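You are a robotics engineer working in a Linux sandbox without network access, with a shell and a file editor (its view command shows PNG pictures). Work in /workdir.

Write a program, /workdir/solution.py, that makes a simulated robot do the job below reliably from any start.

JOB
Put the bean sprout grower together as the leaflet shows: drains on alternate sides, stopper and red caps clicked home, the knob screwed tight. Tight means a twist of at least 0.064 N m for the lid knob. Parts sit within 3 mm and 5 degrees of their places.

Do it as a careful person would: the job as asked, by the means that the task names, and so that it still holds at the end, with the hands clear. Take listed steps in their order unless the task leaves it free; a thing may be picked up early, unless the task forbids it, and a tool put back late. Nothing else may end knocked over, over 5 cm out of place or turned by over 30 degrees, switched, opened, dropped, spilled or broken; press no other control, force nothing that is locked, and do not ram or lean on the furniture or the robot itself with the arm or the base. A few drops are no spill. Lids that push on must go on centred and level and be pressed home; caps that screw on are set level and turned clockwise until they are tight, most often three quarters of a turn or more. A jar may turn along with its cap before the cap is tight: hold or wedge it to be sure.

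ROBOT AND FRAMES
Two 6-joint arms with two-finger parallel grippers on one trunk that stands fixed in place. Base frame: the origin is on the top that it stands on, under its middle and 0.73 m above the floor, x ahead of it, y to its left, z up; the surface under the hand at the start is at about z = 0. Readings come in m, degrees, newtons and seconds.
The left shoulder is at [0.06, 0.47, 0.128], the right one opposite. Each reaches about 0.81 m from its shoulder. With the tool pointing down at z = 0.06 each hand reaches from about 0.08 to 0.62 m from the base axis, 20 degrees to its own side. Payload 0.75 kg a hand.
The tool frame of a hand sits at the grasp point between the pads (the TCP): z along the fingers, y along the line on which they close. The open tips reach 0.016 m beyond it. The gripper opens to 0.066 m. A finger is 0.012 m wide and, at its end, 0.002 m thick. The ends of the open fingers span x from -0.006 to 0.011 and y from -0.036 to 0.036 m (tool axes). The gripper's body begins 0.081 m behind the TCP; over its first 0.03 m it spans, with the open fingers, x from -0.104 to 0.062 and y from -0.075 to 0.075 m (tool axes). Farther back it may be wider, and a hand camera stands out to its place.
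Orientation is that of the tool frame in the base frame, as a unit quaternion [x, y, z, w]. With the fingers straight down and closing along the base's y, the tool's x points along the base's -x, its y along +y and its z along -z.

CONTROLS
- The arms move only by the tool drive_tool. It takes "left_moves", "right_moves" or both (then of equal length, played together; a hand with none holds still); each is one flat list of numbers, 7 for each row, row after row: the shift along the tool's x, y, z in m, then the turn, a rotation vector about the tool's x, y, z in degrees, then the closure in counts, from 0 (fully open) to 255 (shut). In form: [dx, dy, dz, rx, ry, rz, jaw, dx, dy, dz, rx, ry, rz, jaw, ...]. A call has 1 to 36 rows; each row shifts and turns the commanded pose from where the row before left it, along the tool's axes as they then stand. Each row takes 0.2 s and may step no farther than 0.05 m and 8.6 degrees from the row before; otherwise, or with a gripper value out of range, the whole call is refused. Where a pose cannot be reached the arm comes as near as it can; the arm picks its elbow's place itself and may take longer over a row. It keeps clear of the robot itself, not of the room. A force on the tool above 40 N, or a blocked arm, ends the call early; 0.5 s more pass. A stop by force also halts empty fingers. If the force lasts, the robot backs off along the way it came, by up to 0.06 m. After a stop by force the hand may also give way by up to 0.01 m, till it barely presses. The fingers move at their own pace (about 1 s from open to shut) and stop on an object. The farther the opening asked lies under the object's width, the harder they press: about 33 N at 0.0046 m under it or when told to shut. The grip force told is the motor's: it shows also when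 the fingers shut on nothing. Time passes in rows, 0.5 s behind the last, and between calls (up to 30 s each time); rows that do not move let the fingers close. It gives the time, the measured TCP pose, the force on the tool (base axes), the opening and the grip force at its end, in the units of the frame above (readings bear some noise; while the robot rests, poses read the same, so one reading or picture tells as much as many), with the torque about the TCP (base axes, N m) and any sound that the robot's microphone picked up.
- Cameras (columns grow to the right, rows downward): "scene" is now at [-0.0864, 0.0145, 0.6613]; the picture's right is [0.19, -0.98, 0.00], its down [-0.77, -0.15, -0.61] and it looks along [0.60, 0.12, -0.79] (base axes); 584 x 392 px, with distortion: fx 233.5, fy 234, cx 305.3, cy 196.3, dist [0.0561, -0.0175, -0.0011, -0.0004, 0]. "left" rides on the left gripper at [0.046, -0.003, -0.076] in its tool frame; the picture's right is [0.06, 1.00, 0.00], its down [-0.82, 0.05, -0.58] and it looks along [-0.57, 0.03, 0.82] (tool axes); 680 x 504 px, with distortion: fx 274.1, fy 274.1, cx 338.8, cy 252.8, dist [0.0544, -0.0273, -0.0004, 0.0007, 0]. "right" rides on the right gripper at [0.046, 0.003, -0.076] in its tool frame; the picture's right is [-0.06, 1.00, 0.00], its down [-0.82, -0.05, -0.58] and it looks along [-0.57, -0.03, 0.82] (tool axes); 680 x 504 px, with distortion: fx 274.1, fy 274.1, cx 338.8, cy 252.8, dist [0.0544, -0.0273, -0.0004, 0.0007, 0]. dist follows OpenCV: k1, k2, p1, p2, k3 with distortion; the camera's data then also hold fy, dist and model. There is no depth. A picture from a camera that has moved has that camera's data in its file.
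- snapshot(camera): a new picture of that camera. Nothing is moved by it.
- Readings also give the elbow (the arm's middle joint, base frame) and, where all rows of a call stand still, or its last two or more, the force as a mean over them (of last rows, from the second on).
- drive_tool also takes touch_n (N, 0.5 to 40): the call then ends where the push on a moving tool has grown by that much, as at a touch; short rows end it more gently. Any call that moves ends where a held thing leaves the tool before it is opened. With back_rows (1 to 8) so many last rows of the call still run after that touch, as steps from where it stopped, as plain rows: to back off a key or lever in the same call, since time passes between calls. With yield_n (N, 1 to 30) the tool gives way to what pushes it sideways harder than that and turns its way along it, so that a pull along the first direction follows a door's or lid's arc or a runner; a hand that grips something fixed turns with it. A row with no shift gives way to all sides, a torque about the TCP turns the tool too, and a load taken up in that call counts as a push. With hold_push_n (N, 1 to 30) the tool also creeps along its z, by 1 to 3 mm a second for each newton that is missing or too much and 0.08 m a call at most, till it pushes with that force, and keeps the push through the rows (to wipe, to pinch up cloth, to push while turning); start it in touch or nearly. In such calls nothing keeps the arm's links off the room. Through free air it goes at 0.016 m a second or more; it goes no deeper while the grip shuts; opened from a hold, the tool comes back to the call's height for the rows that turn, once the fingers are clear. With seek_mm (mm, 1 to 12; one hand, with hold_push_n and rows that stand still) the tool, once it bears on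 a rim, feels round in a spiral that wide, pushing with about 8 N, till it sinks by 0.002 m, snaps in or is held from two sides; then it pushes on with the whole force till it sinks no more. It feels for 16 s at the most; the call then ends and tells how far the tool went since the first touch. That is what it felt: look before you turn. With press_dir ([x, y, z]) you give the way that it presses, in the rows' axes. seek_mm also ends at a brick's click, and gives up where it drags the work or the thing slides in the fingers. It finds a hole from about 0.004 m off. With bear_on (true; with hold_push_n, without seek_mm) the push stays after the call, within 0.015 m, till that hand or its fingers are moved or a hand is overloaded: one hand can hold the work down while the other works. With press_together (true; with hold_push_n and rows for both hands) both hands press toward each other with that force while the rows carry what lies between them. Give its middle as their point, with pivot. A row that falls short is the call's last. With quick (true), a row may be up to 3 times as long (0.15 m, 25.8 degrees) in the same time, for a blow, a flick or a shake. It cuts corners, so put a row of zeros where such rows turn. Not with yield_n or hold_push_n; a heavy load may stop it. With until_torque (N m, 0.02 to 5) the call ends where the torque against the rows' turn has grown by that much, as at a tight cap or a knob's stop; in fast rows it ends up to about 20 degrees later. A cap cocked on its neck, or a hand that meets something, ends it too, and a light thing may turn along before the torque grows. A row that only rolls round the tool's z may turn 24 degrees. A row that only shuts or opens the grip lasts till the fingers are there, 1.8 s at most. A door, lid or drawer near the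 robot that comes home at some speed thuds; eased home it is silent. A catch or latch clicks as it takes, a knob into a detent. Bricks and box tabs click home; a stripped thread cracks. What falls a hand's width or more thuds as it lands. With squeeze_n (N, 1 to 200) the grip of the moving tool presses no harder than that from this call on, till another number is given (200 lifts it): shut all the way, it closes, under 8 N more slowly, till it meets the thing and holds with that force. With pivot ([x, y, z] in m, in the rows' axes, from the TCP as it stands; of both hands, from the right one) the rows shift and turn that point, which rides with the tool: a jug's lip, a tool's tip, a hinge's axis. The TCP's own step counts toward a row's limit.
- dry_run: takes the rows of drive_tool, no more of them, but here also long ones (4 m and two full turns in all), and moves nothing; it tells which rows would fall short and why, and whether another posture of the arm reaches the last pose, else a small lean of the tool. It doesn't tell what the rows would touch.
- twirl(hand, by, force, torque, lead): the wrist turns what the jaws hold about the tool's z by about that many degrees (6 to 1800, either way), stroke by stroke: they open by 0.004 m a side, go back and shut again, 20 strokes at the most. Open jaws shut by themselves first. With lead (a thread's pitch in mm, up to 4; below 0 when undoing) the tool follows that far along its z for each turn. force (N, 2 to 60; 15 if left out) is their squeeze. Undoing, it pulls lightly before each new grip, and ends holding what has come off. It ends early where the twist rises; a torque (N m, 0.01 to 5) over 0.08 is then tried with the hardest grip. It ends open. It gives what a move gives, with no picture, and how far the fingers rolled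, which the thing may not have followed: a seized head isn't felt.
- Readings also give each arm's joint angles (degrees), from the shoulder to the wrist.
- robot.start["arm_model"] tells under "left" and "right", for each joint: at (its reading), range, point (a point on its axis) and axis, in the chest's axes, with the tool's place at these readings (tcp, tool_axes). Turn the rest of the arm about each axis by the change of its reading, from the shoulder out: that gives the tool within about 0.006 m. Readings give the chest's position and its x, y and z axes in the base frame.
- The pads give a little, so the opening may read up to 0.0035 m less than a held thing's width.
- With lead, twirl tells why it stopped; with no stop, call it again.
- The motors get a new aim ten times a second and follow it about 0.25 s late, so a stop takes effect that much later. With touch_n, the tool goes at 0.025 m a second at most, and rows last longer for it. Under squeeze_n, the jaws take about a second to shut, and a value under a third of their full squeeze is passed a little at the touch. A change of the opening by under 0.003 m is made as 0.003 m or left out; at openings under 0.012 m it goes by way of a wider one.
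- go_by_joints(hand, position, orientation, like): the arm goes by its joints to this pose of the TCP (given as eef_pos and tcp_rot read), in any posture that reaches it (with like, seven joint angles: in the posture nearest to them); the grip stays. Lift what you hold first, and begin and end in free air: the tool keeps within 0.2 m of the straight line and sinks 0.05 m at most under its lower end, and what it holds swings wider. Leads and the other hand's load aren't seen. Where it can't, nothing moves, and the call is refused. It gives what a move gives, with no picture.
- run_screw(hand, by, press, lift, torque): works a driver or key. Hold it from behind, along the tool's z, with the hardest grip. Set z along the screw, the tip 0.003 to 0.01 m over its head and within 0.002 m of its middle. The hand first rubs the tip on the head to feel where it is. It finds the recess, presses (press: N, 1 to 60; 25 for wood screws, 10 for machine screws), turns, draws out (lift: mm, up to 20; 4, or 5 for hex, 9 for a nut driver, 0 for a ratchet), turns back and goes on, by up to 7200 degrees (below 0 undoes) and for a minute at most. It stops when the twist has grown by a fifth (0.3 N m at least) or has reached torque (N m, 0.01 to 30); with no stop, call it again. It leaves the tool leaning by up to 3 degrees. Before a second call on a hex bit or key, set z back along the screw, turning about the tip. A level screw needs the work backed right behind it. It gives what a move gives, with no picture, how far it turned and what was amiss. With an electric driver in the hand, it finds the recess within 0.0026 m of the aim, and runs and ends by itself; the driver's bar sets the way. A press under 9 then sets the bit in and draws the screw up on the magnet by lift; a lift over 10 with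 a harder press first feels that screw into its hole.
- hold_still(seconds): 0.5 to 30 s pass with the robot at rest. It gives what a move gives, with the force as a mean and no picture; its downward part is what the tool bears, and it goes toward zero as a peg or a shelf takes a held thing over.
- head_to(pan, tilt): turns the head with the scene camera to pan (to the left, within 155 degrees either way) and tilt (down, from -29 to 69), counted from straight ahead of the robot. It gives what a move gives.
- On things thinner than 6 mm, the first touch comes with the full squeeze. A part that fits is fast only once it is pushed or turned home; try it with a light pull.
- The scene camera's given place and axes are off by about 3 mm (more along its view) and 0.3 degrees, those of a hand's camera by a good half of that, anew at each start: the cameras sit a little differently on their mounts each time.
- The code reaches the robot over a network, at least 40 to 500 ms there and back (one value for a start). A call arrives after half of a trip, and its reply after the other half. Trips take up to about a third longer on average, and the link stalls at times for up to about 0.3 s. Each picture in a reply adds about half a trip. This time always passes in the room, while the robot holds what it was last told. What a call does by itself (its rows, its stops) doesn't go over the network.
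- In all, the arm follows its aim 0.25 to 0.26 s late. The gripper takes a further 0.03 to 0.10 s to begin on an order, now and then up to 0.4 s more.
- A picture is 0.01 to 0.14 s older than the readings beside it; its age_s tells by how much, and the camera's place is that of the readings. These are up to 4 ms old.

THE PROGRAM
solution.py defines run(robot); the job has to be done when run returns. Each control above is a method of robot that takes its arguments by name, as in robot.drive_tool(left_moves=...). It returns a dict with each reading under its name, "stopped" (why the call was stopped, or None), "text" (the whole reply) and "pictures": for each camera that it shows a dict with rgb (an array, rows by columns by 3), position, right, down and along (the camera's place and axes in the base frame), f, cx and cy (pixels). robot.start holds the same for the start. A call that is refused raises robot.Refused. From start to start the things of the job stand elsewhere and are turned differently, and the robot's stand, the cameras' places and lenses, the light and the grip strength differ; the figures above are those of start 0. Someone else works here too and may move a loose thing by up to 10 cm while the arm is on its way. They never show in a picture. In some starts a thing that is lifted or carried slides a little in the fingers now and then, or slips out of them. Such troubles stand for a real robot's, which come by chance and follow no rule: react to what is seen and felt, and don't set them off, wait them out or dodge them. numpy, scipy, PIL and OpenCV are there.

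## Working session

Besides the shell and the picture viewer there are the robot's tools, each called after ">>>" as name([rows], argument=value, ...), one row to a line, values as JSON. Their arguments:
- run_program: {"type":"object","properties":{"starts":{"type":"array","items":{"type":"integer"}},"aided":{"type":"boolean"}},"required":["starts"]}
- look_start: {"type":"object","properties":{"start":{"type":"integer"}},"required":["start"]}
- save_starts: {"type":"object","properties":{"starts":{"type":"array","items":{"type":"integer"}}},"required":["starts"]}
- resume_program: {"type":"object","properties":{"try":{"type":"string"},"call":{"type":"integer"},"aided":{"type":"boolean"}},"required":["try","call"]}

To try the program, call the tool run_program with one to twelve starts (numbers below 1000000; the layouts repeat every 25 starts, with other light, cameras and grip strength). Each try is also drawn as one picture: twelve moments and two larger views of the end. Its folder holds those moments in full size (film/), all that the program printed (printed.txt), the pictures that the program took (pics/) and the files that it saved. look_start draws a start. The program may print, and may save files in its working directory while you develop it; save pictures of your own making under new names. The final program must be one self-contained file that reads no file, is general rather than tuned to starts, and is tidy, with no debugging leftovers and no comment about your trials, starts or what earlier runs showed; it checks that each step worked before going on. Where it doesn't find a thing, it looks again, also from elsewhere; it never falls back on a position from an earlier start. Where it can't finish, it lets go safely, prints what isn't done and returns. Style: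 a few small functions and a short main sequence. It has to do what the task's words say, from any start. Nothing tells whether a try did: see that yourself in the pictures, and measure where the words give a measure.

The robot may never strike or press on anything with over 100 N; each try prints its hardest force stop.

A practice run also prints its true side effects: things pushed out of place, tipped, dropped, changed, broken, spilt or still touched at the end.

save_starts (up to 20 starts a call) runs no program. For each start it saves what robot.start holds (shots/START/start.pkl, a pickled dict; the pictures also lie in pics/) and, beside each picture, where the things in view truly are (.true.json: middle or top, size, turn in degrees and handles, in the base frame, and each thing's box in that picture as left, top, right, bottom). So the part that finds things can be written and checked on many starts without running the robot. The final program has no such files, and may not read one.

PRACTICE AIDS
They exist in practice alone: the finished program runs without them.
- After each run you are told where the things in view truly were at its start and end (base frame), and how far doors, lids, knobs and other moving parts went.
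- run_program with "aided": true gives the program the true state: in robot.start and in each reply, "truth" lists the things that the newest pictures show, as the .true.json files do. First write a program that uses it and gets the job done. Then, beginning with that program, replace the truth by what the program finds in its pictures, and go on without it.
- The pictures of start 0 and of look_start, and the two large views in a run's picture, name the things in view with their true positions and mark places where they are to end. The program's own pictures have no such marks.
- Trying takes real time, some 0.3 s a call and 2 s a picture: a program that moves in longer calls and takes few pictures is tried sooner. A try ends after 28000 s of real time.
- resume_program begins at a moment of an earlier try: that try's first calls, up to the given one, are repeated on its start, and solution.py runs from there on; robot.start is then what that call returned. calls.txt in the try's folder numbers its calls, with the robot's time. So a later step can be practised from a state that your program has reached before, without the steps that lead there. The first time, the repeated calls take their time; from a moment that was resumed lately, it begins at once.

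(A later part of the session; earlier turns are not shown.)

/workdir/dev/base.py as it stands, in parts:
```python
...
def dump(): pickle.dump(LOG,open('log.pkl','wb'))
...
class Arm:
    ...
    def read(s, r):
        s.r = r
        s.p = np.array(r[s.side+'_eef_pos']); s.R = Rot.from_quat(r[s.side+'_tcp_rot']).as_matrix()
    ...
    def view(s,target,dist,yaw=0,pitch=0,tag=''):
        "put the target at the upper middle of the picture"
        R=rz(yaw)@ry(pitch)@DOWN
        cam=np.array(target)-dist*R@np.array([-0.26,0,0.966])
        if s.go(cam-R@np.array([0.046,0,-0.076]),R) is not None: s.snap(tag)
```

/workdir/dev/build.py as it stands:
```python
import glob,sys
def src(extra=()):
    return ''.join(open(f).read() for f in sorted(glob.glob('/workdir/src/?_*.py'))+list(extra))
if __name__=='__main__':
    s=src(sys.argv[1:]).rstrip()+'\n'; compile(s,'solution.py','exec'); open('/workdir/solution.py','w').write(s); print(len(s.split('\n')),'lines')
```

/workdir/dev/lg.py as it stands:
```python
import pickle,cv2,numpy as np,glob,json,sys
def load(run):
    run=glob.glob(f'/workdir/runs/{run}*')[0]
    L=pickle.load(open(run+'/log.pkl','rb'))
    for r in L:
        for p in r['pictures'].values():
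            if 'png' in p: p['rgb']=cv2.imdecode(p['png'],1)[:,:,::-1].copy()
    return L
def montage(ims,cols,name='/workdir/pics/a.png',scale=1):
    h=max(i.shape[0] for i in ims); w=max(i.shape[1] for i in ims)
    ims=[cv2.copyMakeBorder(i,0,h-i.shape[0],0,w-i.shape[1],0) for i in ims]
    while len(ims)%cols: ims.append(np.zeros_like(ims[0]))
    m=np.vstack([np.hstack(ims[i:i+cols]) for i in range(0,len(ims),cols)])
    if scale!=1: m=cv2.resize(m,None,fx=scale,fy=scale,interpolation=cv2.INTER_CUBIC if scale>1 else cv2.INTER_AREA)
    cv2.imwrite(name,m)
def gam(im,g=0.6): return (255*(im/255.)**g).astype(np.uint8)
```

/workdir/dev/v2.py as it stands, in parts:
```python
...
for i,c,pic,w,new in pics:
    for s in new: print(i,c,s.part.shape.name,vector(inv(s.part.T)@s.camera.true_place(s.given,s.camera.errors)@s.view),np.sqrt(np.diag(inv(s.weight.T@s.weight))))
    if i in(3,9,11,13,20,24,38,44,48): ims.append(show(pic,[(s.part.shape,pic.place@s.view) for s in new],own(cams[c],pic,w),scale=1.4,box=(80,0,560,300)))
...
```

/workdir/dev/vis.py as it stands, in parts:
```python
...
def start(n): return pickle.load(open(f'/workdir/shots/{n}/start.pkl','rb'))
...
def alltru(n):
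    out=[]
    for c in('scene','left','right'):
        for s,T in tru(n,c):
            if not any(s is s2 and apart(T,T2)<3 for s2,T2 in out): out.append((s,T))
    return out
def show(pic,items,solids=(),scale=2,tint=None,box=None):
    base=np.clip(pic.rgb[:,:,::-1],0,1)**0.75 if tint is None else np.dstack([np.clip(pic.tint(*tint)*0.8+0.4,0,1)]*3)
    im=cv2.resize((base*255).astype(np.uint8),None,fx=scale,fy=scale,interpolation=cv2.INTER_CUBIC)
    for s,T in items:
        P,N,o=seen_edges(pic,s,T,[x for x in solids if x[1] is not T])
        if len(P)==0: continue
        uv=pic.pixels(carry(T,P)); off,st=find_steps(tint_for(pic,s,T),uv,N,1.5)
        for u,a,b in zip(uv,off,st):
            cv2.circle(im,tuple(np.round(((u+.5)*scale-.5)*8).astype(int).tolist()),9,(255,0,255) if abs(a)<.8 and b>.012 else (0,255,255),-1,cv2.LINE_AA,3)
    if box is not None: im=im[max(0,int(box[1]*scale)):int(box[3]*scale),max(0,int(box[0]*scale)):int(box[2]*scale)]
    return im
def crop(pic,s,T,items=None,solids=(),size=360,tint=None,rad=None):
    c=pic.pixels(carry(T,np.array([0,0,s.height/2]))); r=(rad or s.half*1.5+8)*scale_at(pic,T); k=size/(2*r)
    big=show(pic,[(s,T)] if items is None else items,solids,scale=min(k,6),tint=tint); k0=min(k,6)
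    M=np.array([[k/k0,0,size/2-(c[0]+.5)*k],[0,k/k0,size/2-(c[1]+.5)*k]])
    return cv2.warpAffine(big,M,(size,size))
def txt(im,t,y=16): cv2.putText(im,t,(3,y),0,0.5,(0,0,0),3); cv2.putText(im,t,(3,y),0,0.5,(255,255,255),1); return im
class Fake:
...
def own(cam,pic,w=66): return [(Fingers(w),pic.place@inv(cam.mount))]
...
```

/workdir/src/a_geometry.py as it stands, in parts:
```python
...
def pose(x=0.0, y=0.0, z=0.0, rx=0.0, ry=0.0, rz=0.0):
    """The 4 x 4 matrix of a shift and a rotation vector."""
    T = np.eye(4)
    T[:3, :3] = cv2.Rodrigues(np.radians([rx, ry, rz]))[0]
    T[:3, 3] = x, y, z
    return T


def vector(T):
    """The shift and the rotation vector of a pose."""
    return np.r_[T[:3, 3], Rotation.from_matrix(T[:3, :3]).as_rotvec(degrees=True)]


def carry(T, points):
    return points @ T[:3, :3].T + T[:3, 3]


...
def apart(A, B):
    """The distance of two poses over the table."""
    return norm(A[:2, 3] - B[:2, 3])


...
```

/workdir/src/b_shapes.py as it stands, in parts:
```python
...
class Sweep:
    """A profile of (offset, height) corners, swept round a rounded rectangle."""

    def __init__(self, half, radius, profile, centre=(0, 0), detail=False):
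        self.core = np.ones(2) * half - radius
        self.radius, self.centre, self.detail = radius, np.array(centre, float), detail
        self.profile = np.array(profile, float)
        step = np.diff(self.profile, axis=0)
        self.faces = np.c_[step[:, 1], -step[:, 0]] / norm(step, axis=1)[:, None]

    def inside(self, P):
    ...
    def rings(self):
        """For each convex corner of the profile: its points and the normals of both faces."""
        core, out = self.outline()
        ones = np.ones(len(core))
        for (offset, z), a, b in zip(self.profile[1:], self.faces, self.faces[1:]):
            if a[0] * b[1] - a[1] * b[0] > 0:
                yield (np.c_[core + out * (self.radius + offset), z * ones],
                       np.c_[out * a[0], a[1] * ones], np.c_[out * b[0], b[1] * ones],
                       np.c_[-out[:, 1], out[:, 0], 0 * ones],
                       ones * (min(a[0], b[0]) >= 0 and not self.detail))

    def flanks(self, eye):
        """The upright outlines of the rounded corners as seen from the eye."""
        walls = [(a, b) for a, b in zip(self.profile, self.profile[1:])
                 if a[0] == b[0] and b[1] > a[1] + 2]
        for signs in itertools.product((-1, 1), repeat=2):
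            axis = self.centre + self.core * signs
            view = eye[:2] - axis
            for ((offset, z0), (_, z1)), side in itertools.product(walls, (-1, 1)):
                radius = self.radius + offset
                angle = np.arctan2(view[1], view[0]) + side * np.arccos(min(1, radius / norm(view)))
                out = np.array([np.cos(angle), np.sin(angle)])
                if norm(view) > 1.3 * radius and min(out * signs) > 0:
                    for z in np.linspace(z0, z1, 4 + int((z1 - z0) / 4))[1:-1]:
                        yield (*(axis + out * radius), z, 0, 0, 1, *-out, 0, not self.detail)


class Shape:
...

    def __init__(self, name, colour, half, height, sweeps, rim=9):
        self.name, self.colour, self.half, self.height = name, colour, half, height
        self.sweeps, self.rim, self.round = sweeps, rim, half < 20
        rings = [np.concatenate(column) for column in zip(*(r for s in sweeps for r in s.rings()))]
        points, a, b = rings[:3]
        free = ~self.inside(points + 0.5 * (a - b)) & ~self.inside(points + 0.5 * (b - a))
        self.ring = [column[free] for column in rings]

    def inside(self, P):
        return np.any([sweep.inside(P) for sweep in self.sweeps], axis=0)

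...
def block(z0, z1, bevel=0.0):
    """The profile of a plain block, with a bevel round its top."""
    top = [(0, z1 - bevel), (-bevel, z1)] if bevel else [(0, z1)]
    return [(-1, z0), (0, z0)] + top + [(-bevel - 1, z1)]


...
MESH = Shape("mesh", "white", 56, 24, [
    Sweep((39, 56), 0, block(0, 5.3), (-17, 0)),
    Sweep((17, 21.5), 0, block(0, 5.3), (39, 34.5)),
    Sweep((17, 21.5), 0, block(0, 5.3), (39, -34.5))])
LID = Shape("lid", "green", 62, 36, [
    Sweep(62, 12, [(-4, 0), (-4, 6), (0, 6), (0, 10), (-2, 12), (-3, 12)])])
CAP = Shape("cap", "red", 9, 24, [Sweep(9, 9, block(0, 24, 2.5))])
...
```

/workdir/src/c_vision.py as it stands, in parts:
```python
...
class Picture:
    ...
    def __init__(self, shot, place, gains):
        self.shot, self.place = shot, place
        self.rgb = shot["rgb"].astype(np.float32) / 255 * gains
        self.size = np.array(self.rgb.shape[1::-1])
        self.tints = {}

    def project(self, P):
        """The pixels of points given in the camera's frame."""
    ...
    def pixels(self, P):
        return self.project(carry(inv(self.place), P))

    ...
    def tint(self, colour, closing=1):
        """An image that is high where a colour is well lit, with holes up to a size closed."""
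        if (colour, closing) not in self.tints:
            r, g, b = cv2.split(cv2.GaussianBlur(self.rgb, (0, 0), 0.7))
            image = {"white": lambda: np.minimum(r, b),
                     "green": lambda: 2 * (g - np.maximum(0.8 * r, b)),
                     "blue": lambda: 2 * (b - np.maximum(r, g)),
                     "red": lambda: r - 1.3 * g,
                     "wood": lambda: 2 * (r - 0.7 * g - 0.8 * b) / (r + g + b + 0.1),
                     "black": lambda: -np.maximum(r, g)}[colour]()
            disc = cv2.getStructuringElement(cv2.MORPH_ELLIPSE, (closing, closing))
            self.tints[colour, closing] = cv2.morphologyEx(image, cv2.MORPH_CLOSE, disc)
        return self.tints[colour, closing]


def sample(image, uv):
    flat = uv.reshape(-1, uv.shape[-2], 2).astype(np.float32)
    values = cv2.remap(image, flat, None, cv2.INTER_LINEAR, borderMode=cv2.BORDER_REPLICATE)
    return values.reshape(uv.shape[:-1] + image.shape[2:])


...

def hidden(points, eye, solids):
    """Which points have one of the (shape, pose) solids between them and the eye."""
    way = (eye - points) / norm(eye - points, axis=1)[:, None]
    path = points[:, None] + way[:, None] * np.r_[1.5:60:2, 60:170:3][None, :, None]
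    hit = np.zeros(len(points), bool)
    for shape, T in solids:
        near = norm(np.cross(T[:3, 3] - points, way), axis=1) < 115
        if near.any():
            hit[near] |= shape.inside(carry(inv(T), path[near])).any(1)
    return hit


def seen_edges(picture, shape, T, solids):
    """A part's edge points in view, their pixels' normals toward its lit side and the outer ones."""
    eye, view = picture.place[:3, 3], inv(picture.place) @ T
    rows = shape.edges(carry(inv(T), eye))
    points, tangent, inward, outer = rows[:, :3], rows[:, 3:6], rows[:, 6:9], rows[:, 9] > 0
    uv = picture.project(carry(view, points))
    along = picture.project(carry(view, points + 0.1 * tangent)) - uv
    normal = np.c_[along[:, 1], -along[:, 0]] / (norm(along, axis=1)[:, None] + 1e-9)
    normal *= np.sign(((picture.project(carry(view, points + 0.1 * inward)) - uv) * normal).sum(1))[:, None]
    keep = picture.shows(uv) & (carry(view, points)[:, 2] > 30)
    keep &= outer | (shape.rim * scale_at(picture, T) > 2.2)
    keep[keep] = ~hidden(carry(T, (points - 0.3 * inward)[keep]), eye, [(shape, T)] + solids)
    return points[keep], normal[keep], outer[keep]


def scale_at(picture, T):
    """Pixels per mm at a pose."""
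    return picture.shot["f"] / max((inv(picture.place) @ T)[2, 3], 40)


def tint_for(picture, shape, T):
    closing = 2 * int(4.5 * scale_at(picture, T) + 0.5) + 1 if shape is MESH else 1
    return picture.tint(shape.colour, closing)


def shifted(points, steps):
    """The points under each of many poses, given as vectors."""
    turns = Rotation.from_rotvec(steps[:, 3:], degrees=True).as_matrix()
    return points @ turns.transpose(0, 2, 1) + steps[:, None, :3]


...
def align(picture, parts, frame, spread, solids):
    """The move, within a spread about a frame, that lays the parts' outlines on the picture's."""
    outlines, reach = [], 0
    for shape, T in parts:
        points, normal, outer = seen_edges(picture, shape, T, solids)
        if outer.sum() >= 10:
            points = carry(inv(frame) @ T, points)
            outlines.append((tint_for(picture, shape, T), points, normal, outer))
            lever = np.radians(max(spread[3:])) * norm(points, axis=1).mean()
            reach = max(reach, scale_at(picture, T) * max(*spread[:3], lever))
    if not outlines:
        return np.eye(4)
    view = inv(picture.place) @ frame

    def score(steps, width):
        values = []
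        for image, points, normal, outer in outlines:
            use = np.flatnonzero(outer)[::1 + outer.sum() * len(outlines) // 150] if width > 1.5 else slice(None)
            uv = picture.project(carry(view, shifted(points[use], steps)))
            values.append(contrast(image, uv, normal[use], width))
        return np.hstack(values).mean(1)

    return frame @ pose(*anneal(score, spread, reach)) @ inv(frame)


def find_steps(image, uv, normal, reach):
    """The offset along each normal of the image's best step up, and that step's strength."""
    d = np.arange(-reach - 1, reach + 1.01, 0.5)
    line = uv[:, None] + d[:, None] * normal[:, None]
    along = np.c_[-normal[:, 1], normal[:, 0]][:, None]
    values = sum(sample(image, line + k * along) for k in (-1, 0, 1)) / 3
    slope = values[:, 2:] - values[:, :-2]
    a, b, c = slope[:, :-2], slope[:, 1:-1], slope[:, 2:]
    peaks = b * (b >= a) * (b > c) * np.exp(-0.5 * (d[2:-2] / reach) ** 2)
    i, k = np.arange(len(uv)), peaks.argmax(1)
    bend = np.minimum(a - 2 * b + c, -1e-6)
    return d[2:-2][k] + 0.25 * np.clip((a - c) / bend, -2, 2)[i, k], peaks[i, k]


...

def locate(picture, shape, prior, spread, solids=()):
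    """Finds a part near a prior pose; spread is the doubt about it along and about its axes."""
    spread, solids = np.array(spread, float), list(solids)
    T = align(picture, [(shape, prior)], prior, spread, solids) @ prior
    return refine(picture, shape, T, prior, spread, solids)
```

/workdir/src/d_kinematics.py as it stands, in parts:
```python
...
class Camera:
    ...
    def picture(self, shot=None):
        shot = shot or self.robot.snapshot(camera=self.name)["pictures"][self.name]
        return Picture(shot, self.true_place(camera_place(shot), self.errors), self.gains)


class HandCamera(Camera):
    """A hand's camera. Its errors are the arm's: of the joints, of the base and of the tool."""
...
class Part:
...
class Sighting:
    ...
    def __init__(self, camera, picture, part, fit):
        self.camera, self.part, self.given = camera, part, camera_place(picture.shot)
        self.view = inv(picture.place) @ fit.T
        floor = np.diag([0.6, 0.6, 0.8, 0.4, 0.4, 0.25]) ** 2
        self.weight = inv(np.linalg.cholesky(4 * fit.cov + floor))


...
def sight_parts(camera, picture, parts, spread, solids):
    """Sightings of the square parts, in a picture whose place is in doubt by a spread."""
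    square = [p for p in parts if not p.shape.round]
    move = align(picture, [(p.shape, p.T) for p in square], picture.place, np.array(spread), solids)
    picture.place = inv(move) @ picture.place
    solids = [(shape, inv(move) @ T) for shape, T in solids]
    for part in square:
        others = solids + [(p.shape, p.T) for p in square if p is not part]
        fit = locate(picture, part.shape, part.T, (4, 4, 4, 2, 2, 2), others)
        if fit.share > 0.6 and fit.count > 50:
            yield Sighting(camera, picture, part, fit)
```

View /workdir/pics/a.png

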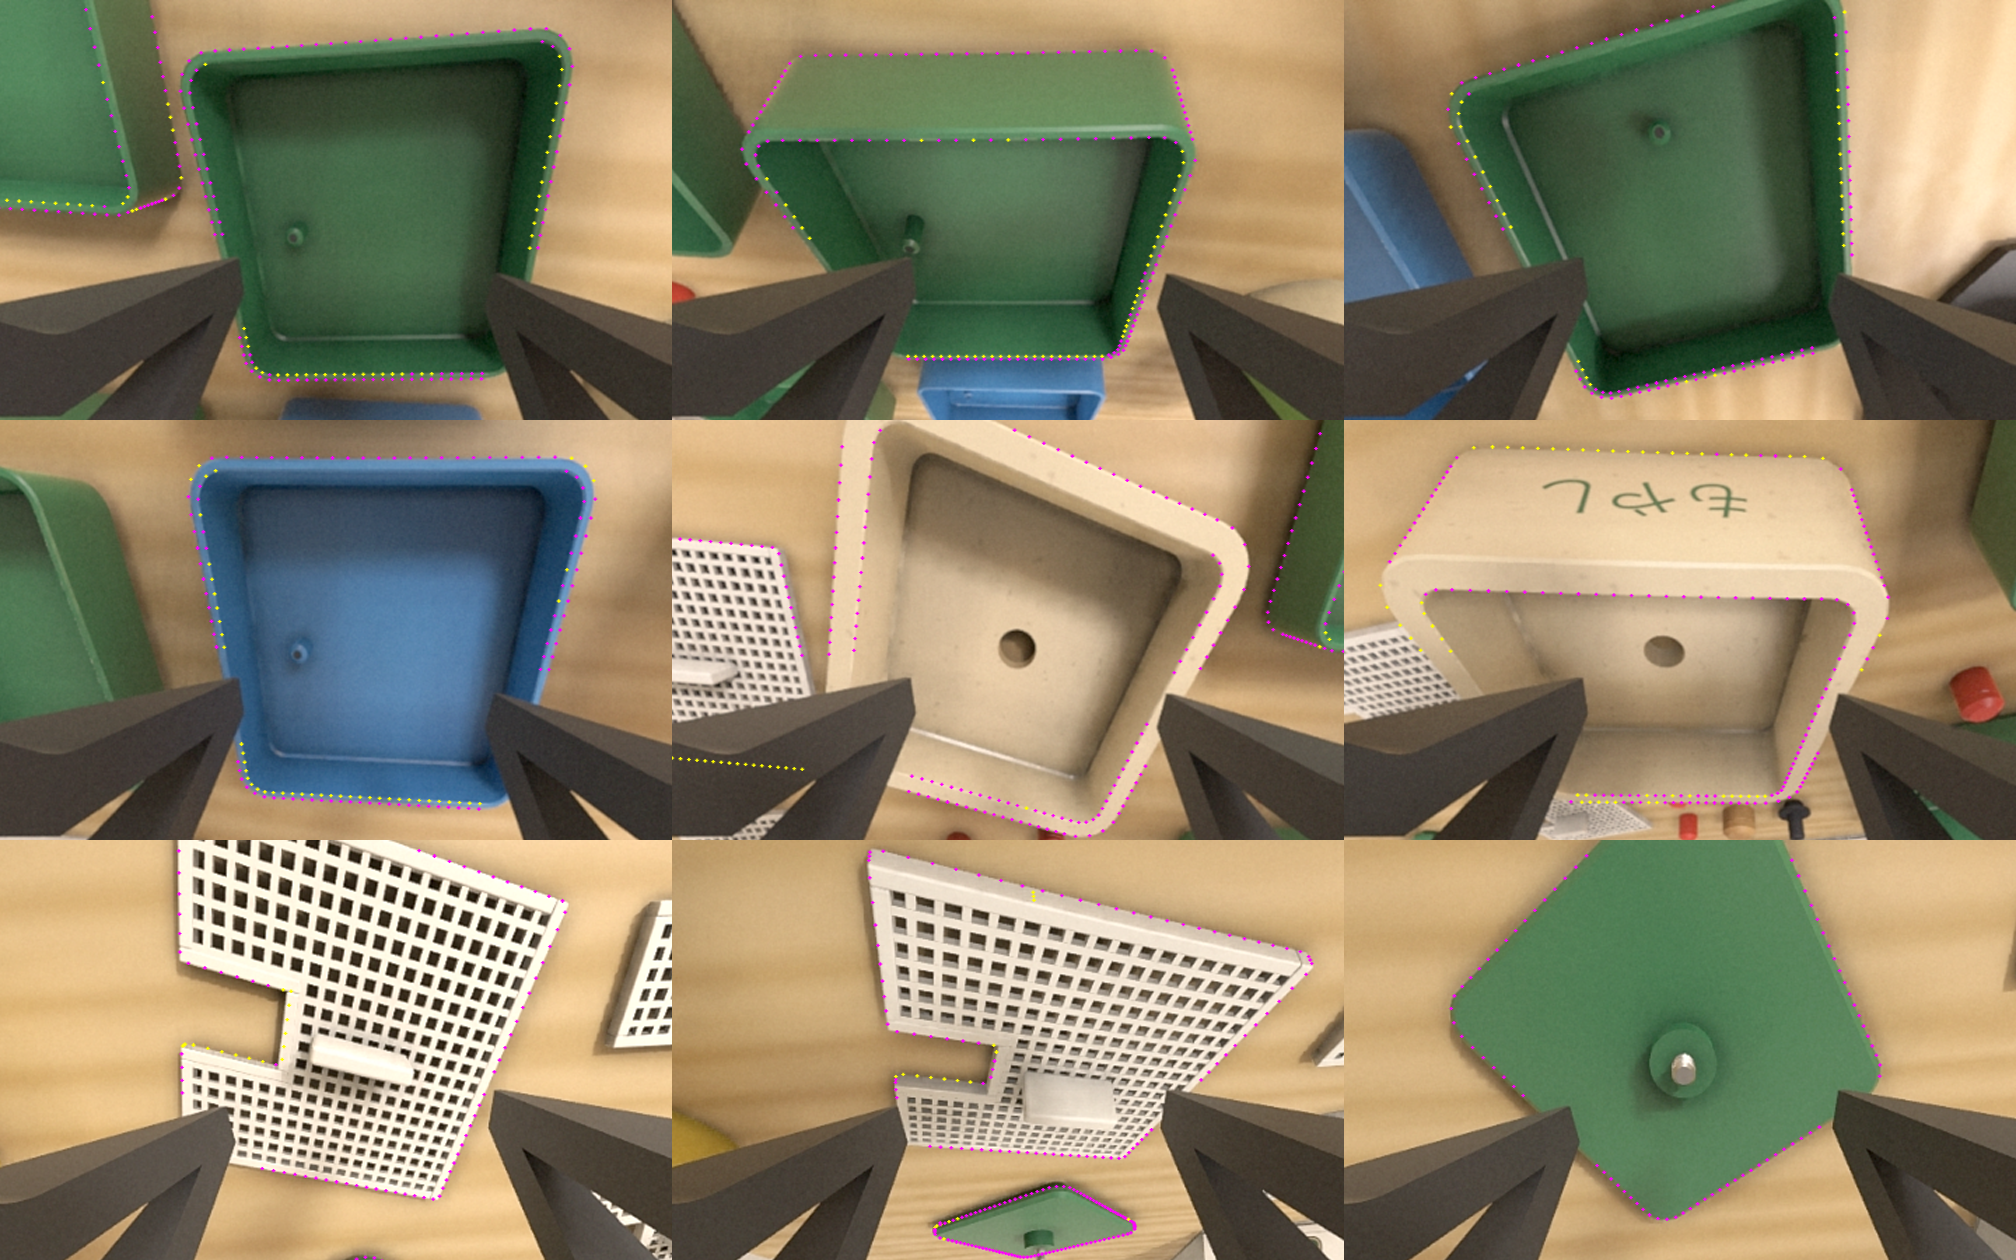

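```bash
cd /workdir/src
python3 - <<'EOF'
s=open('c_vision.py').read()
a=s.index('def hidden('); b=s.index('def seen_edges')
s=s[:a]+'''def hidden(points, eye, solids):
    """Which points have one of the (shape, pose) solids between them and the eye."""
    length = norm(eye - points, axis=1)
    way = (eye - points) / length[:, None]
    hit = np.zeros(len(points), bool)
    for shape, T in solids:
        nearest = ((T[:3, 3] - points) * way).sum(1)
        near = (norm(np.cross(T[:3, 3] - points, way), axis=1) < 115) & (nearest > -100) & ~hit
        if near.any():
            steps = np.maximum(nearest[near] - 100, 1.5)[:, None] + np.arange(0, 200, 2.5)
            steps = np.minimum(steps, length[near, None] - 10)
            path = points[near, None] + way[near, None] * steps[..., None]
            hit[near] = shape.inside(carry(inv(T), path)).any(1)
    return hit


'''+s[b:]
a=s.index('def find_steps('); b=s.index('def locate')
s=s[:a]+'''def slopes_across(image, uv, normal, reach):
    """The image's slope along each normal, every half pixel within a reach."""
    line = uv[:, None] + np.arange(-reach - 1, reach + 1.01, 0.5)[:, None] * normal[:, None]
    along = np.c_[-normal[:, 1], normal[:, 0]][:, None]
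    values = sum(sample(image, line + k * along) for k in (-1, 0, 1)) / 3
    return values[:, 2:] - values[:, :-2]


def find_steps(picture, shape, T, edges, reach, sharp=False):
    """How far along its normal each edge point finds its step in the picture, and how strong that is."""
    points, normal, outer = edges
    uv = picture.pixels(carry(T, points))
    if sharp and shape is not MESH:
        slope = norm(slopes_across(picture.smooth, uv, normal, reach), axis=2)
    else:
        slope = slopes_across(tint_for(picture, shape, T), uv, normal, reach)
        slope[~outer] = slopes_across(picture.smooth, uv, normal, reach)[~outer].sum(2)
    d = np.arange(-reach, reach + 0.01, 0.5)
    a, b, c = slope[:, :-2], slope[:, 1:-1], slope[:, 2:]
    peaks = b * (b >= a) * (b > c) * np.exp(-0.5 * (d / reach) ** 2)
    i, k = np.arange(len(uv)), peaks.argmax(1)
    bend = np.minimum(a - 2 * b + c, -1e-6)
    return d[k] + 0.25 * np.clip((a - c) / bend, -2, 2)[i, k], peaks[i, k]


class Fit:
    """A part's pose as a picture shows it, its covariance, and the share of edges that agree."""

    def __init__(self, T, cov, share, count):
        self.T, self.cov, self.share, self.count = T, cov, share, count


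def refine(picture, shape, T, prior, spread, solids):
    """Fits a part's edges to a fraction of a pixel, starting at T and keeping near the prior."""
    pull = np.diag(np.r_[spread, 0.2] ** -2.0)
    for k, reach in enumerate((3, 2, 2, 1.5, 1.5)):
        if k in (0, 2):
            edges = points, normal, _ = seen_edges(picture, shape, T, solids)
        if len(points) < 10:
            return Fit(prior, np.diag(spread ** 2), 0.0, 0)
        offset, strength = find_steps(picture, shape, T, edges, reach, sharp=k > 1)
        uv = picture.project(carry(inv(picture.place) @ T, shifted(points, 0.01 * np.eye(7, 6, -1))))
        slopes = np.c_[((uv[1:] - uv[0]) * normal).sum(2).T * 100, np.ones(len(points))]
        trust = np.clip(strength / 0.04, 0, 1) ** 2 / 0.6 ** 2
        away, step = np.r_[vector(inv(prior) @ T), 0], np.zeros(7)
        for _ in range(5):
            weighted = slopes.T * trust / (1 + ((offset - slopes @ step) / (0.4 * reach)) ** 2) ** 2
            step = np.linalg.solve(weighted @ slopes + pull, weighted @ offset - pull @ away)
        T = T @ pose(*step[:6])
    offset, strength = find_steps(picture, shape, T, edges, 1.5)
    agree = (abs(offset) < 1.2) & (strength > 0.012)
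    return Fit(T, inv(weighted @ slopes + pull)[:6, :6], agree.mean(), agree.sum())


'''+s[b:]
s=s.replace("""        self.size = np""","""        self.smooth = cv2.GaussianBlur(self.rgb, (0, 0), 0.7)
        self.size = np""").replace("cv2.split(cv2.GaussianBlur(self.rgb, (0, 0), 0.7))","cv2.split(self.smooth)")
s=s.replace("use = np.flatnonzero(outer)[::1 + outer.sum() * len(outlines) // 150] if width > 1.5 else slice(None)","use = slice(None, None, 1 + len(points) * len(outlines) // 150)")
s=s.replace("""            points = carry(inv(frame) @ T, points)
            outlines.append((tint_for(picture, shape, T), points, normal, outer))""","""            points = carry(inv(frame) @ T, points[outer])
            outlines.append((tint_for(picture, shape, T), points, normal[outer]))""").replace("for image, points, normal, outer in outlines","for image, points, normal in outlines")
s=s.replace("shape.rim * scale_at(picture, T) > 2.2","shape.rim * scale_at(picture, T) > 3.5")
open('c_vision.py','w').write(s)
s=open('b_shapes.py').read()
s=s.replace("centre=(0, 0), detail=False):","centre=(0, 0)):").replace("self.radius, self.centre, self.detail = radius, np.array(centre, float), detail","self.radius, self.centre = radius, np.array(centre, float)")
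s=s.replace("(min(a[0], b[0]) >= 0 and not self.detail)","(min(a[0], b[0]) >= 0)").replace("0, not self.detail)","0, 1)")
s=s.replace("sweeps, rim=9):","sweeps, handle=(), rim=9):").replace("self.sweeps, self.rim, self.round = sweeps, rim, half < 20","self.sweeps, self.handle, self.rim, self.round = sweeps, list(handle), rim, half < 20")
s=s.replace("[sweep.inside(P) for sweep in self.sweeps]","[sweep.inside(P) for sweep in self.sweeps + self.handle]")
s=s.replace("(39, -34.5))])","(39, -34.5))], handle=[Sweep((18, 3.5), 0, block(5, 25))])").replace("(-2, 12), (-3, 12)])])","(-2, 12), (-3, 12)])],\n    handle=[Sweep(13, 13, block(12, 25)), Sweep(5, 5, block(24, 37))])")
open('b_shapes.py','w').write(s)
s=open('d_kinematics.py').read()
s=s.replace("floor = np.diag([0.6, 0.6, 0.8, 0.4, 0.4, 0.25]) ** 2","floor = np.diag([0.6, 0.6, 0.8, 0.5, 0.5, 0.25]) ** 2 * max(1, norm(self.view[:3, 3]) / 220) ** 2")
s=s.replace("if fit.share > 0.6 and fit.count > 50:","down = picture.place[2, 3] / norm((picture.place - part.T)[:3, 3])\n        if fit.share > 0.7 and fit.count > 50 and down > 0.45:")
open('d_kinematics.py','w').write(s)
s=open('../dev/vis.py').read()
s=s.replace("[x for x in solids if x[1] is not T]","[x for x in solids if not(x[0] is s and norm((x[1]-T)[:3,3])<25)]").replace("find_steps(tint_for(pic,s,T),uv,N,1.5)","find_steps(pic,s,T,(P,N,o),1.5,True)").replace("abs(a)<.8","abs(a)<.6")
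open('../dev/vis.py','w').write(s)
EOF
cd ../dev; sed -i 's/^    print(i,c,tag.*; pics/    pics/; s/for s in new: print(/for s in new:\n        if norm(s.view[:3,3])<260: print(/; s/,np.sqrt(np.diag(inv(s.weight.T@s.weight))))/,int(norm(s.view[:3,3])))/' v2.py; python3 v2.py
```

```text
[ 0.83  0.77 -5.49 -0.08 -0.05 -0.05]
[ 1.89 -0.45 -0.23 -4.37  2.32  3.94  3.88  4.09 -1.76  0.38 -0.7  -3.12  0.2   0.12  0.02]
[-1.48 -0.33  0.15  3.38 -0.57 -1.14  1.87 -1.47 -0.29 -2.66  0.93  0.53 -0.12  0.02 -0.01]
basin [-3.56  2.55  0.    0.    0.    0.46]
green tray [-2.53  1.43  0.    0.    0.    0.48]
mesh [-1.6   4.75  0.    0.    0.    0.33]
green tray [-2.3   0.58  0.    0.    0.    0.49]
mesh [-1.95  4.09  0.    0.    0.   -0.58]
green tray [-4.1   0.36  0.    0.    0.    0.81]
mesh [0.3  6.64 0.   0.   0.   0.2 ]
blue tray [-4.3   0.23  0.    0.    0.   -0.  ]
lid [ 2.97  3.13  0.    0.    0.   -0.25]
3 left green tray [ 1.37  1.06 -4.29  1.16  0.44  0.2 ] 251
3 left green tray [-0.08 -0.09 -0.31  0.25  0.4   0.03] 199
5 left green tray [-0.16 -0.21 -0.05  0.19  0.31 -0.11] 194
7 left green tray [ 0.13  0.08 -0.26  0.48  0.16  0.02] 190
9 left green tray [-0.29  0.52 -0.42  0.49  0.23 -0.01] 187
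11 left green tray [ 0.14 -0.25 -0.05  0.47  0.22  0.18] 195
13 left blue tray [-0.06 -0.14  1.29  0.34  0.13  0.04] 195
15 left blue tray [-0.18  0.19  1.68  0.5   0.33 -0.02] 188
17 left blue tray [-0.38 -0.27  1.25  0.21  0.38  0.08] 182
20 left basin [ 0.04 -0.15 -1.05  0.38 -0.02  0.05] 209
22 left basin [-0.49 -0.19 -0.95  0.28  0.45  0.16] 210
24 left basin [ 0.02  0.22 -0.61  0.28 -0.01 -0.15] 192
38 right mesh [ 0.05 -0.25  0.36  0.17 -0.11 -0.05] 153
40 right mesh [ 0.71  0.12  2.87  0.22 -2.97 -0.41] 242
40 right mesh [ 0.38 -0.09  0.    0.   -0.22 -0.04] 147
42 right mesh [-1.52  0.38 -1.14  0.04 -1.11 -0.02] 154
44 right mesh [-0.01 -0.5  -0.05 -0.01  0.05 -0.04] 151
46 right mesh [-0.09  0.32  0.33  0.35  0.   -0.08] 151
48 right lid [ 0.11 -0.3  -0.84  0.98 -0.01 -0.05] 171
50 right lid [ 0.13  0.06 -0.34  0.01 -0.17  0.1 ] 164
52 right lid [ 0.11 -0.05 -0.51 -0.02 -0.3  -0.03] 162
```

```bash
cd /workdir/dev; cat > v3.py <<'EOF'
from vis import *
out={}
for n in range(25):
    rb=Fake(start(n)); tr=alltru(n); parts=[Part(s,T) for s,T in tr]
    for c in('left','right'):
        cam=HandCamera(rb,c); pic=cam.picture(rb.start['pictures'][c]); pl=pic.place
        new=list(sight_parts(cam,pic,parts,(7,7,7,3,3,3),own(cam,pic)))
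        # refine the place against the truth
        if new:
            f=lambda x: np.concatenate([s.weight@vector(inv(s.part.T)@pic.place@pose(*x)@s.view) for s in new])
            r=least_squares(f,np.zeros(6),loss='soft_l1'); pic.place=pic.place@pose(*r.x)
        out[n,c]=pic.place if len(new)>1 else None
        print(n,c,len(new),vector(inv(pl)@pic.place)[3:].round(1),round(r.cost,1),end=' | ')
    print()
pickle.dump(out,open('places.pkl','wb'))
EOF
python3 v3.py
cat > v4.py <<'EOF'
from vis import *
pl=pickle.load(open('places.pkl','rb')); ims=[]
for (n,c),T in pl.items():
    if T is None or len(ims)>=80: continue
    rb=Fake(start(n)); tr=alltru(n); cam=HandCamera(rb,c); pic=cam.picture(rb.start['pictures'][c]); pic.place=T
    for s,U in tr:
        if s is KNOB:
            sol=own(cam,pic)+[x for x in tr if x[1] is not U]
            if len(seen_edges(pic,s,U,sol)[0])<25: continue
            f=locate(pic,s,U@pose(3,3),(5,5,.5,.3,.3,.1),sol)
            ims+=[txt(crop(pic,s,f.T,solids=sol,size=180),f'{n}{c[0]} {f.share:.2f} {apart(f.T,U):.1f}'),crop(pic,s,U,items=[],size=180,tint=('wood',))]
montage(ims,10)
EOF
python3 v4.py
```

```text
0 left 4 [ 0.6 -2.1 -2. ] 4.1 | 0 right 3 [-1.5 -0.4 -3.1] 2.0 | 
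1 left 5 [ 3.4 -3.2  4.2] 3.1 | 1 right 3 [-3.2 -0.7  0.3] 11.8 | 
2 left 4 [-4.3 -0.1  3.4] 4.9 | 2 right 3 [-2.1 -0.9 -1.8] 0.9 | 
3 left 4 [-1.8 -0.8  5.1] 3.3 | 3 right 2 [ 0.8 -1.7 -1.8] 2.9 | 
4 left 5 [ 4.7 -3.4  2. ] 4.6 | 4 right 4 [2.5 2.4 1.1] 4.0 | 
5 left 4 [-0.1  0.5 -0.3] 2.1 | 5 right 3 [-1.5 -1.9  2.7] 2.1 | 
6 left 2 [-1.6  2.7 -4.3] 1.0 | 6 right 3 [-1.5  2.  -2. ] 3.1 | 
7 left 3 [-1.3  0.8  0.4] 2.5 | 7 right 5 [-1.   1.7 -0.7] 10.4 | 
8 left 5 [-3.4  2.5  3. ] 11.0 | 8 right 2 [-0.5 -2.4 -1.2] 0.2 | 
9 left 3 [-0.9  0.5  3.7] 10.0 | 9 right 3 [ 0.2 -1.6  3.6] 10.0 | 
10 left 2 [-2.1  0.9  1.5] 1.5 | 10 right 3 [-2.3  1.2 -0.7] 9.2 | 
11 left 3 [ 2.6 -3.  -2. ] 3.7 | 11 right 3 [-2.2  0.2 -0.6] 10.1 | 
12 left 3 [ 1.3 -2.9 -1.4] 0.9 | 12 right 4 [-0.2  3.  -3.5] 1.8 | 
13 left 3 [-1.1  1.8  1.8] 0.8 | 13 right 5 [-2.4  1.1  1.1] 12.4 | 
14 left 3 [-2.9  0.6 -1.2] 1.6 | 14 right 4 [-1.2 -3.1 -0.4] 2.3 | 
15 left 3 [-0.1  0.6 -1.7] 2.1 | 15 right 4 [0.7 3.2 0.5] 7.9 | 
16 left 3 [-2.4 -0.1  1. ] 2.7 | 16 right 2 [-2.   0.1  0.6] 1.7 | 
17 left 2 [ 2.2 -2.3  0.4] 1.6 | 17 right 2 [-0.7  2.1  1.7] 0.6 | 
18 left 4 [-0.7 -0.4  0.2] 3.2 | 18 right 2 [2.8 0.7 0.9] 12.9 | 
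19 left 4 [-2.4 -1.2  2.1] 5.5 | 19 right 4 [ 1.3 -2.   4.6] 4.9 | 
20 left 4 [ 1.4 -1.6 -1.6] 2.9 | 20 right 2 [-3.7 -1.6 -1.3] 0.9 | 
21 left 3 [1.4 1.3 0.3] 2.4 | 21 right 2 [ 4.   0.5 -1.7] 0.4 | 
22 left 4 [ 2.6  1.  -2. ] 4.4 | 22 right 2 [ 1.1 -1.3 -0.4] 0.3 | 
23 left 4 [-1.4  2.6  0.9] 2.3 | 23 right 4 [ 0.3 -4.   2.4] 3.8 | 
24 left 4 [ 1.9 -0.5  0.1] 3.8 | 24 right 4 [-0.1 -0.2 -3.5] 4.1 | 
```

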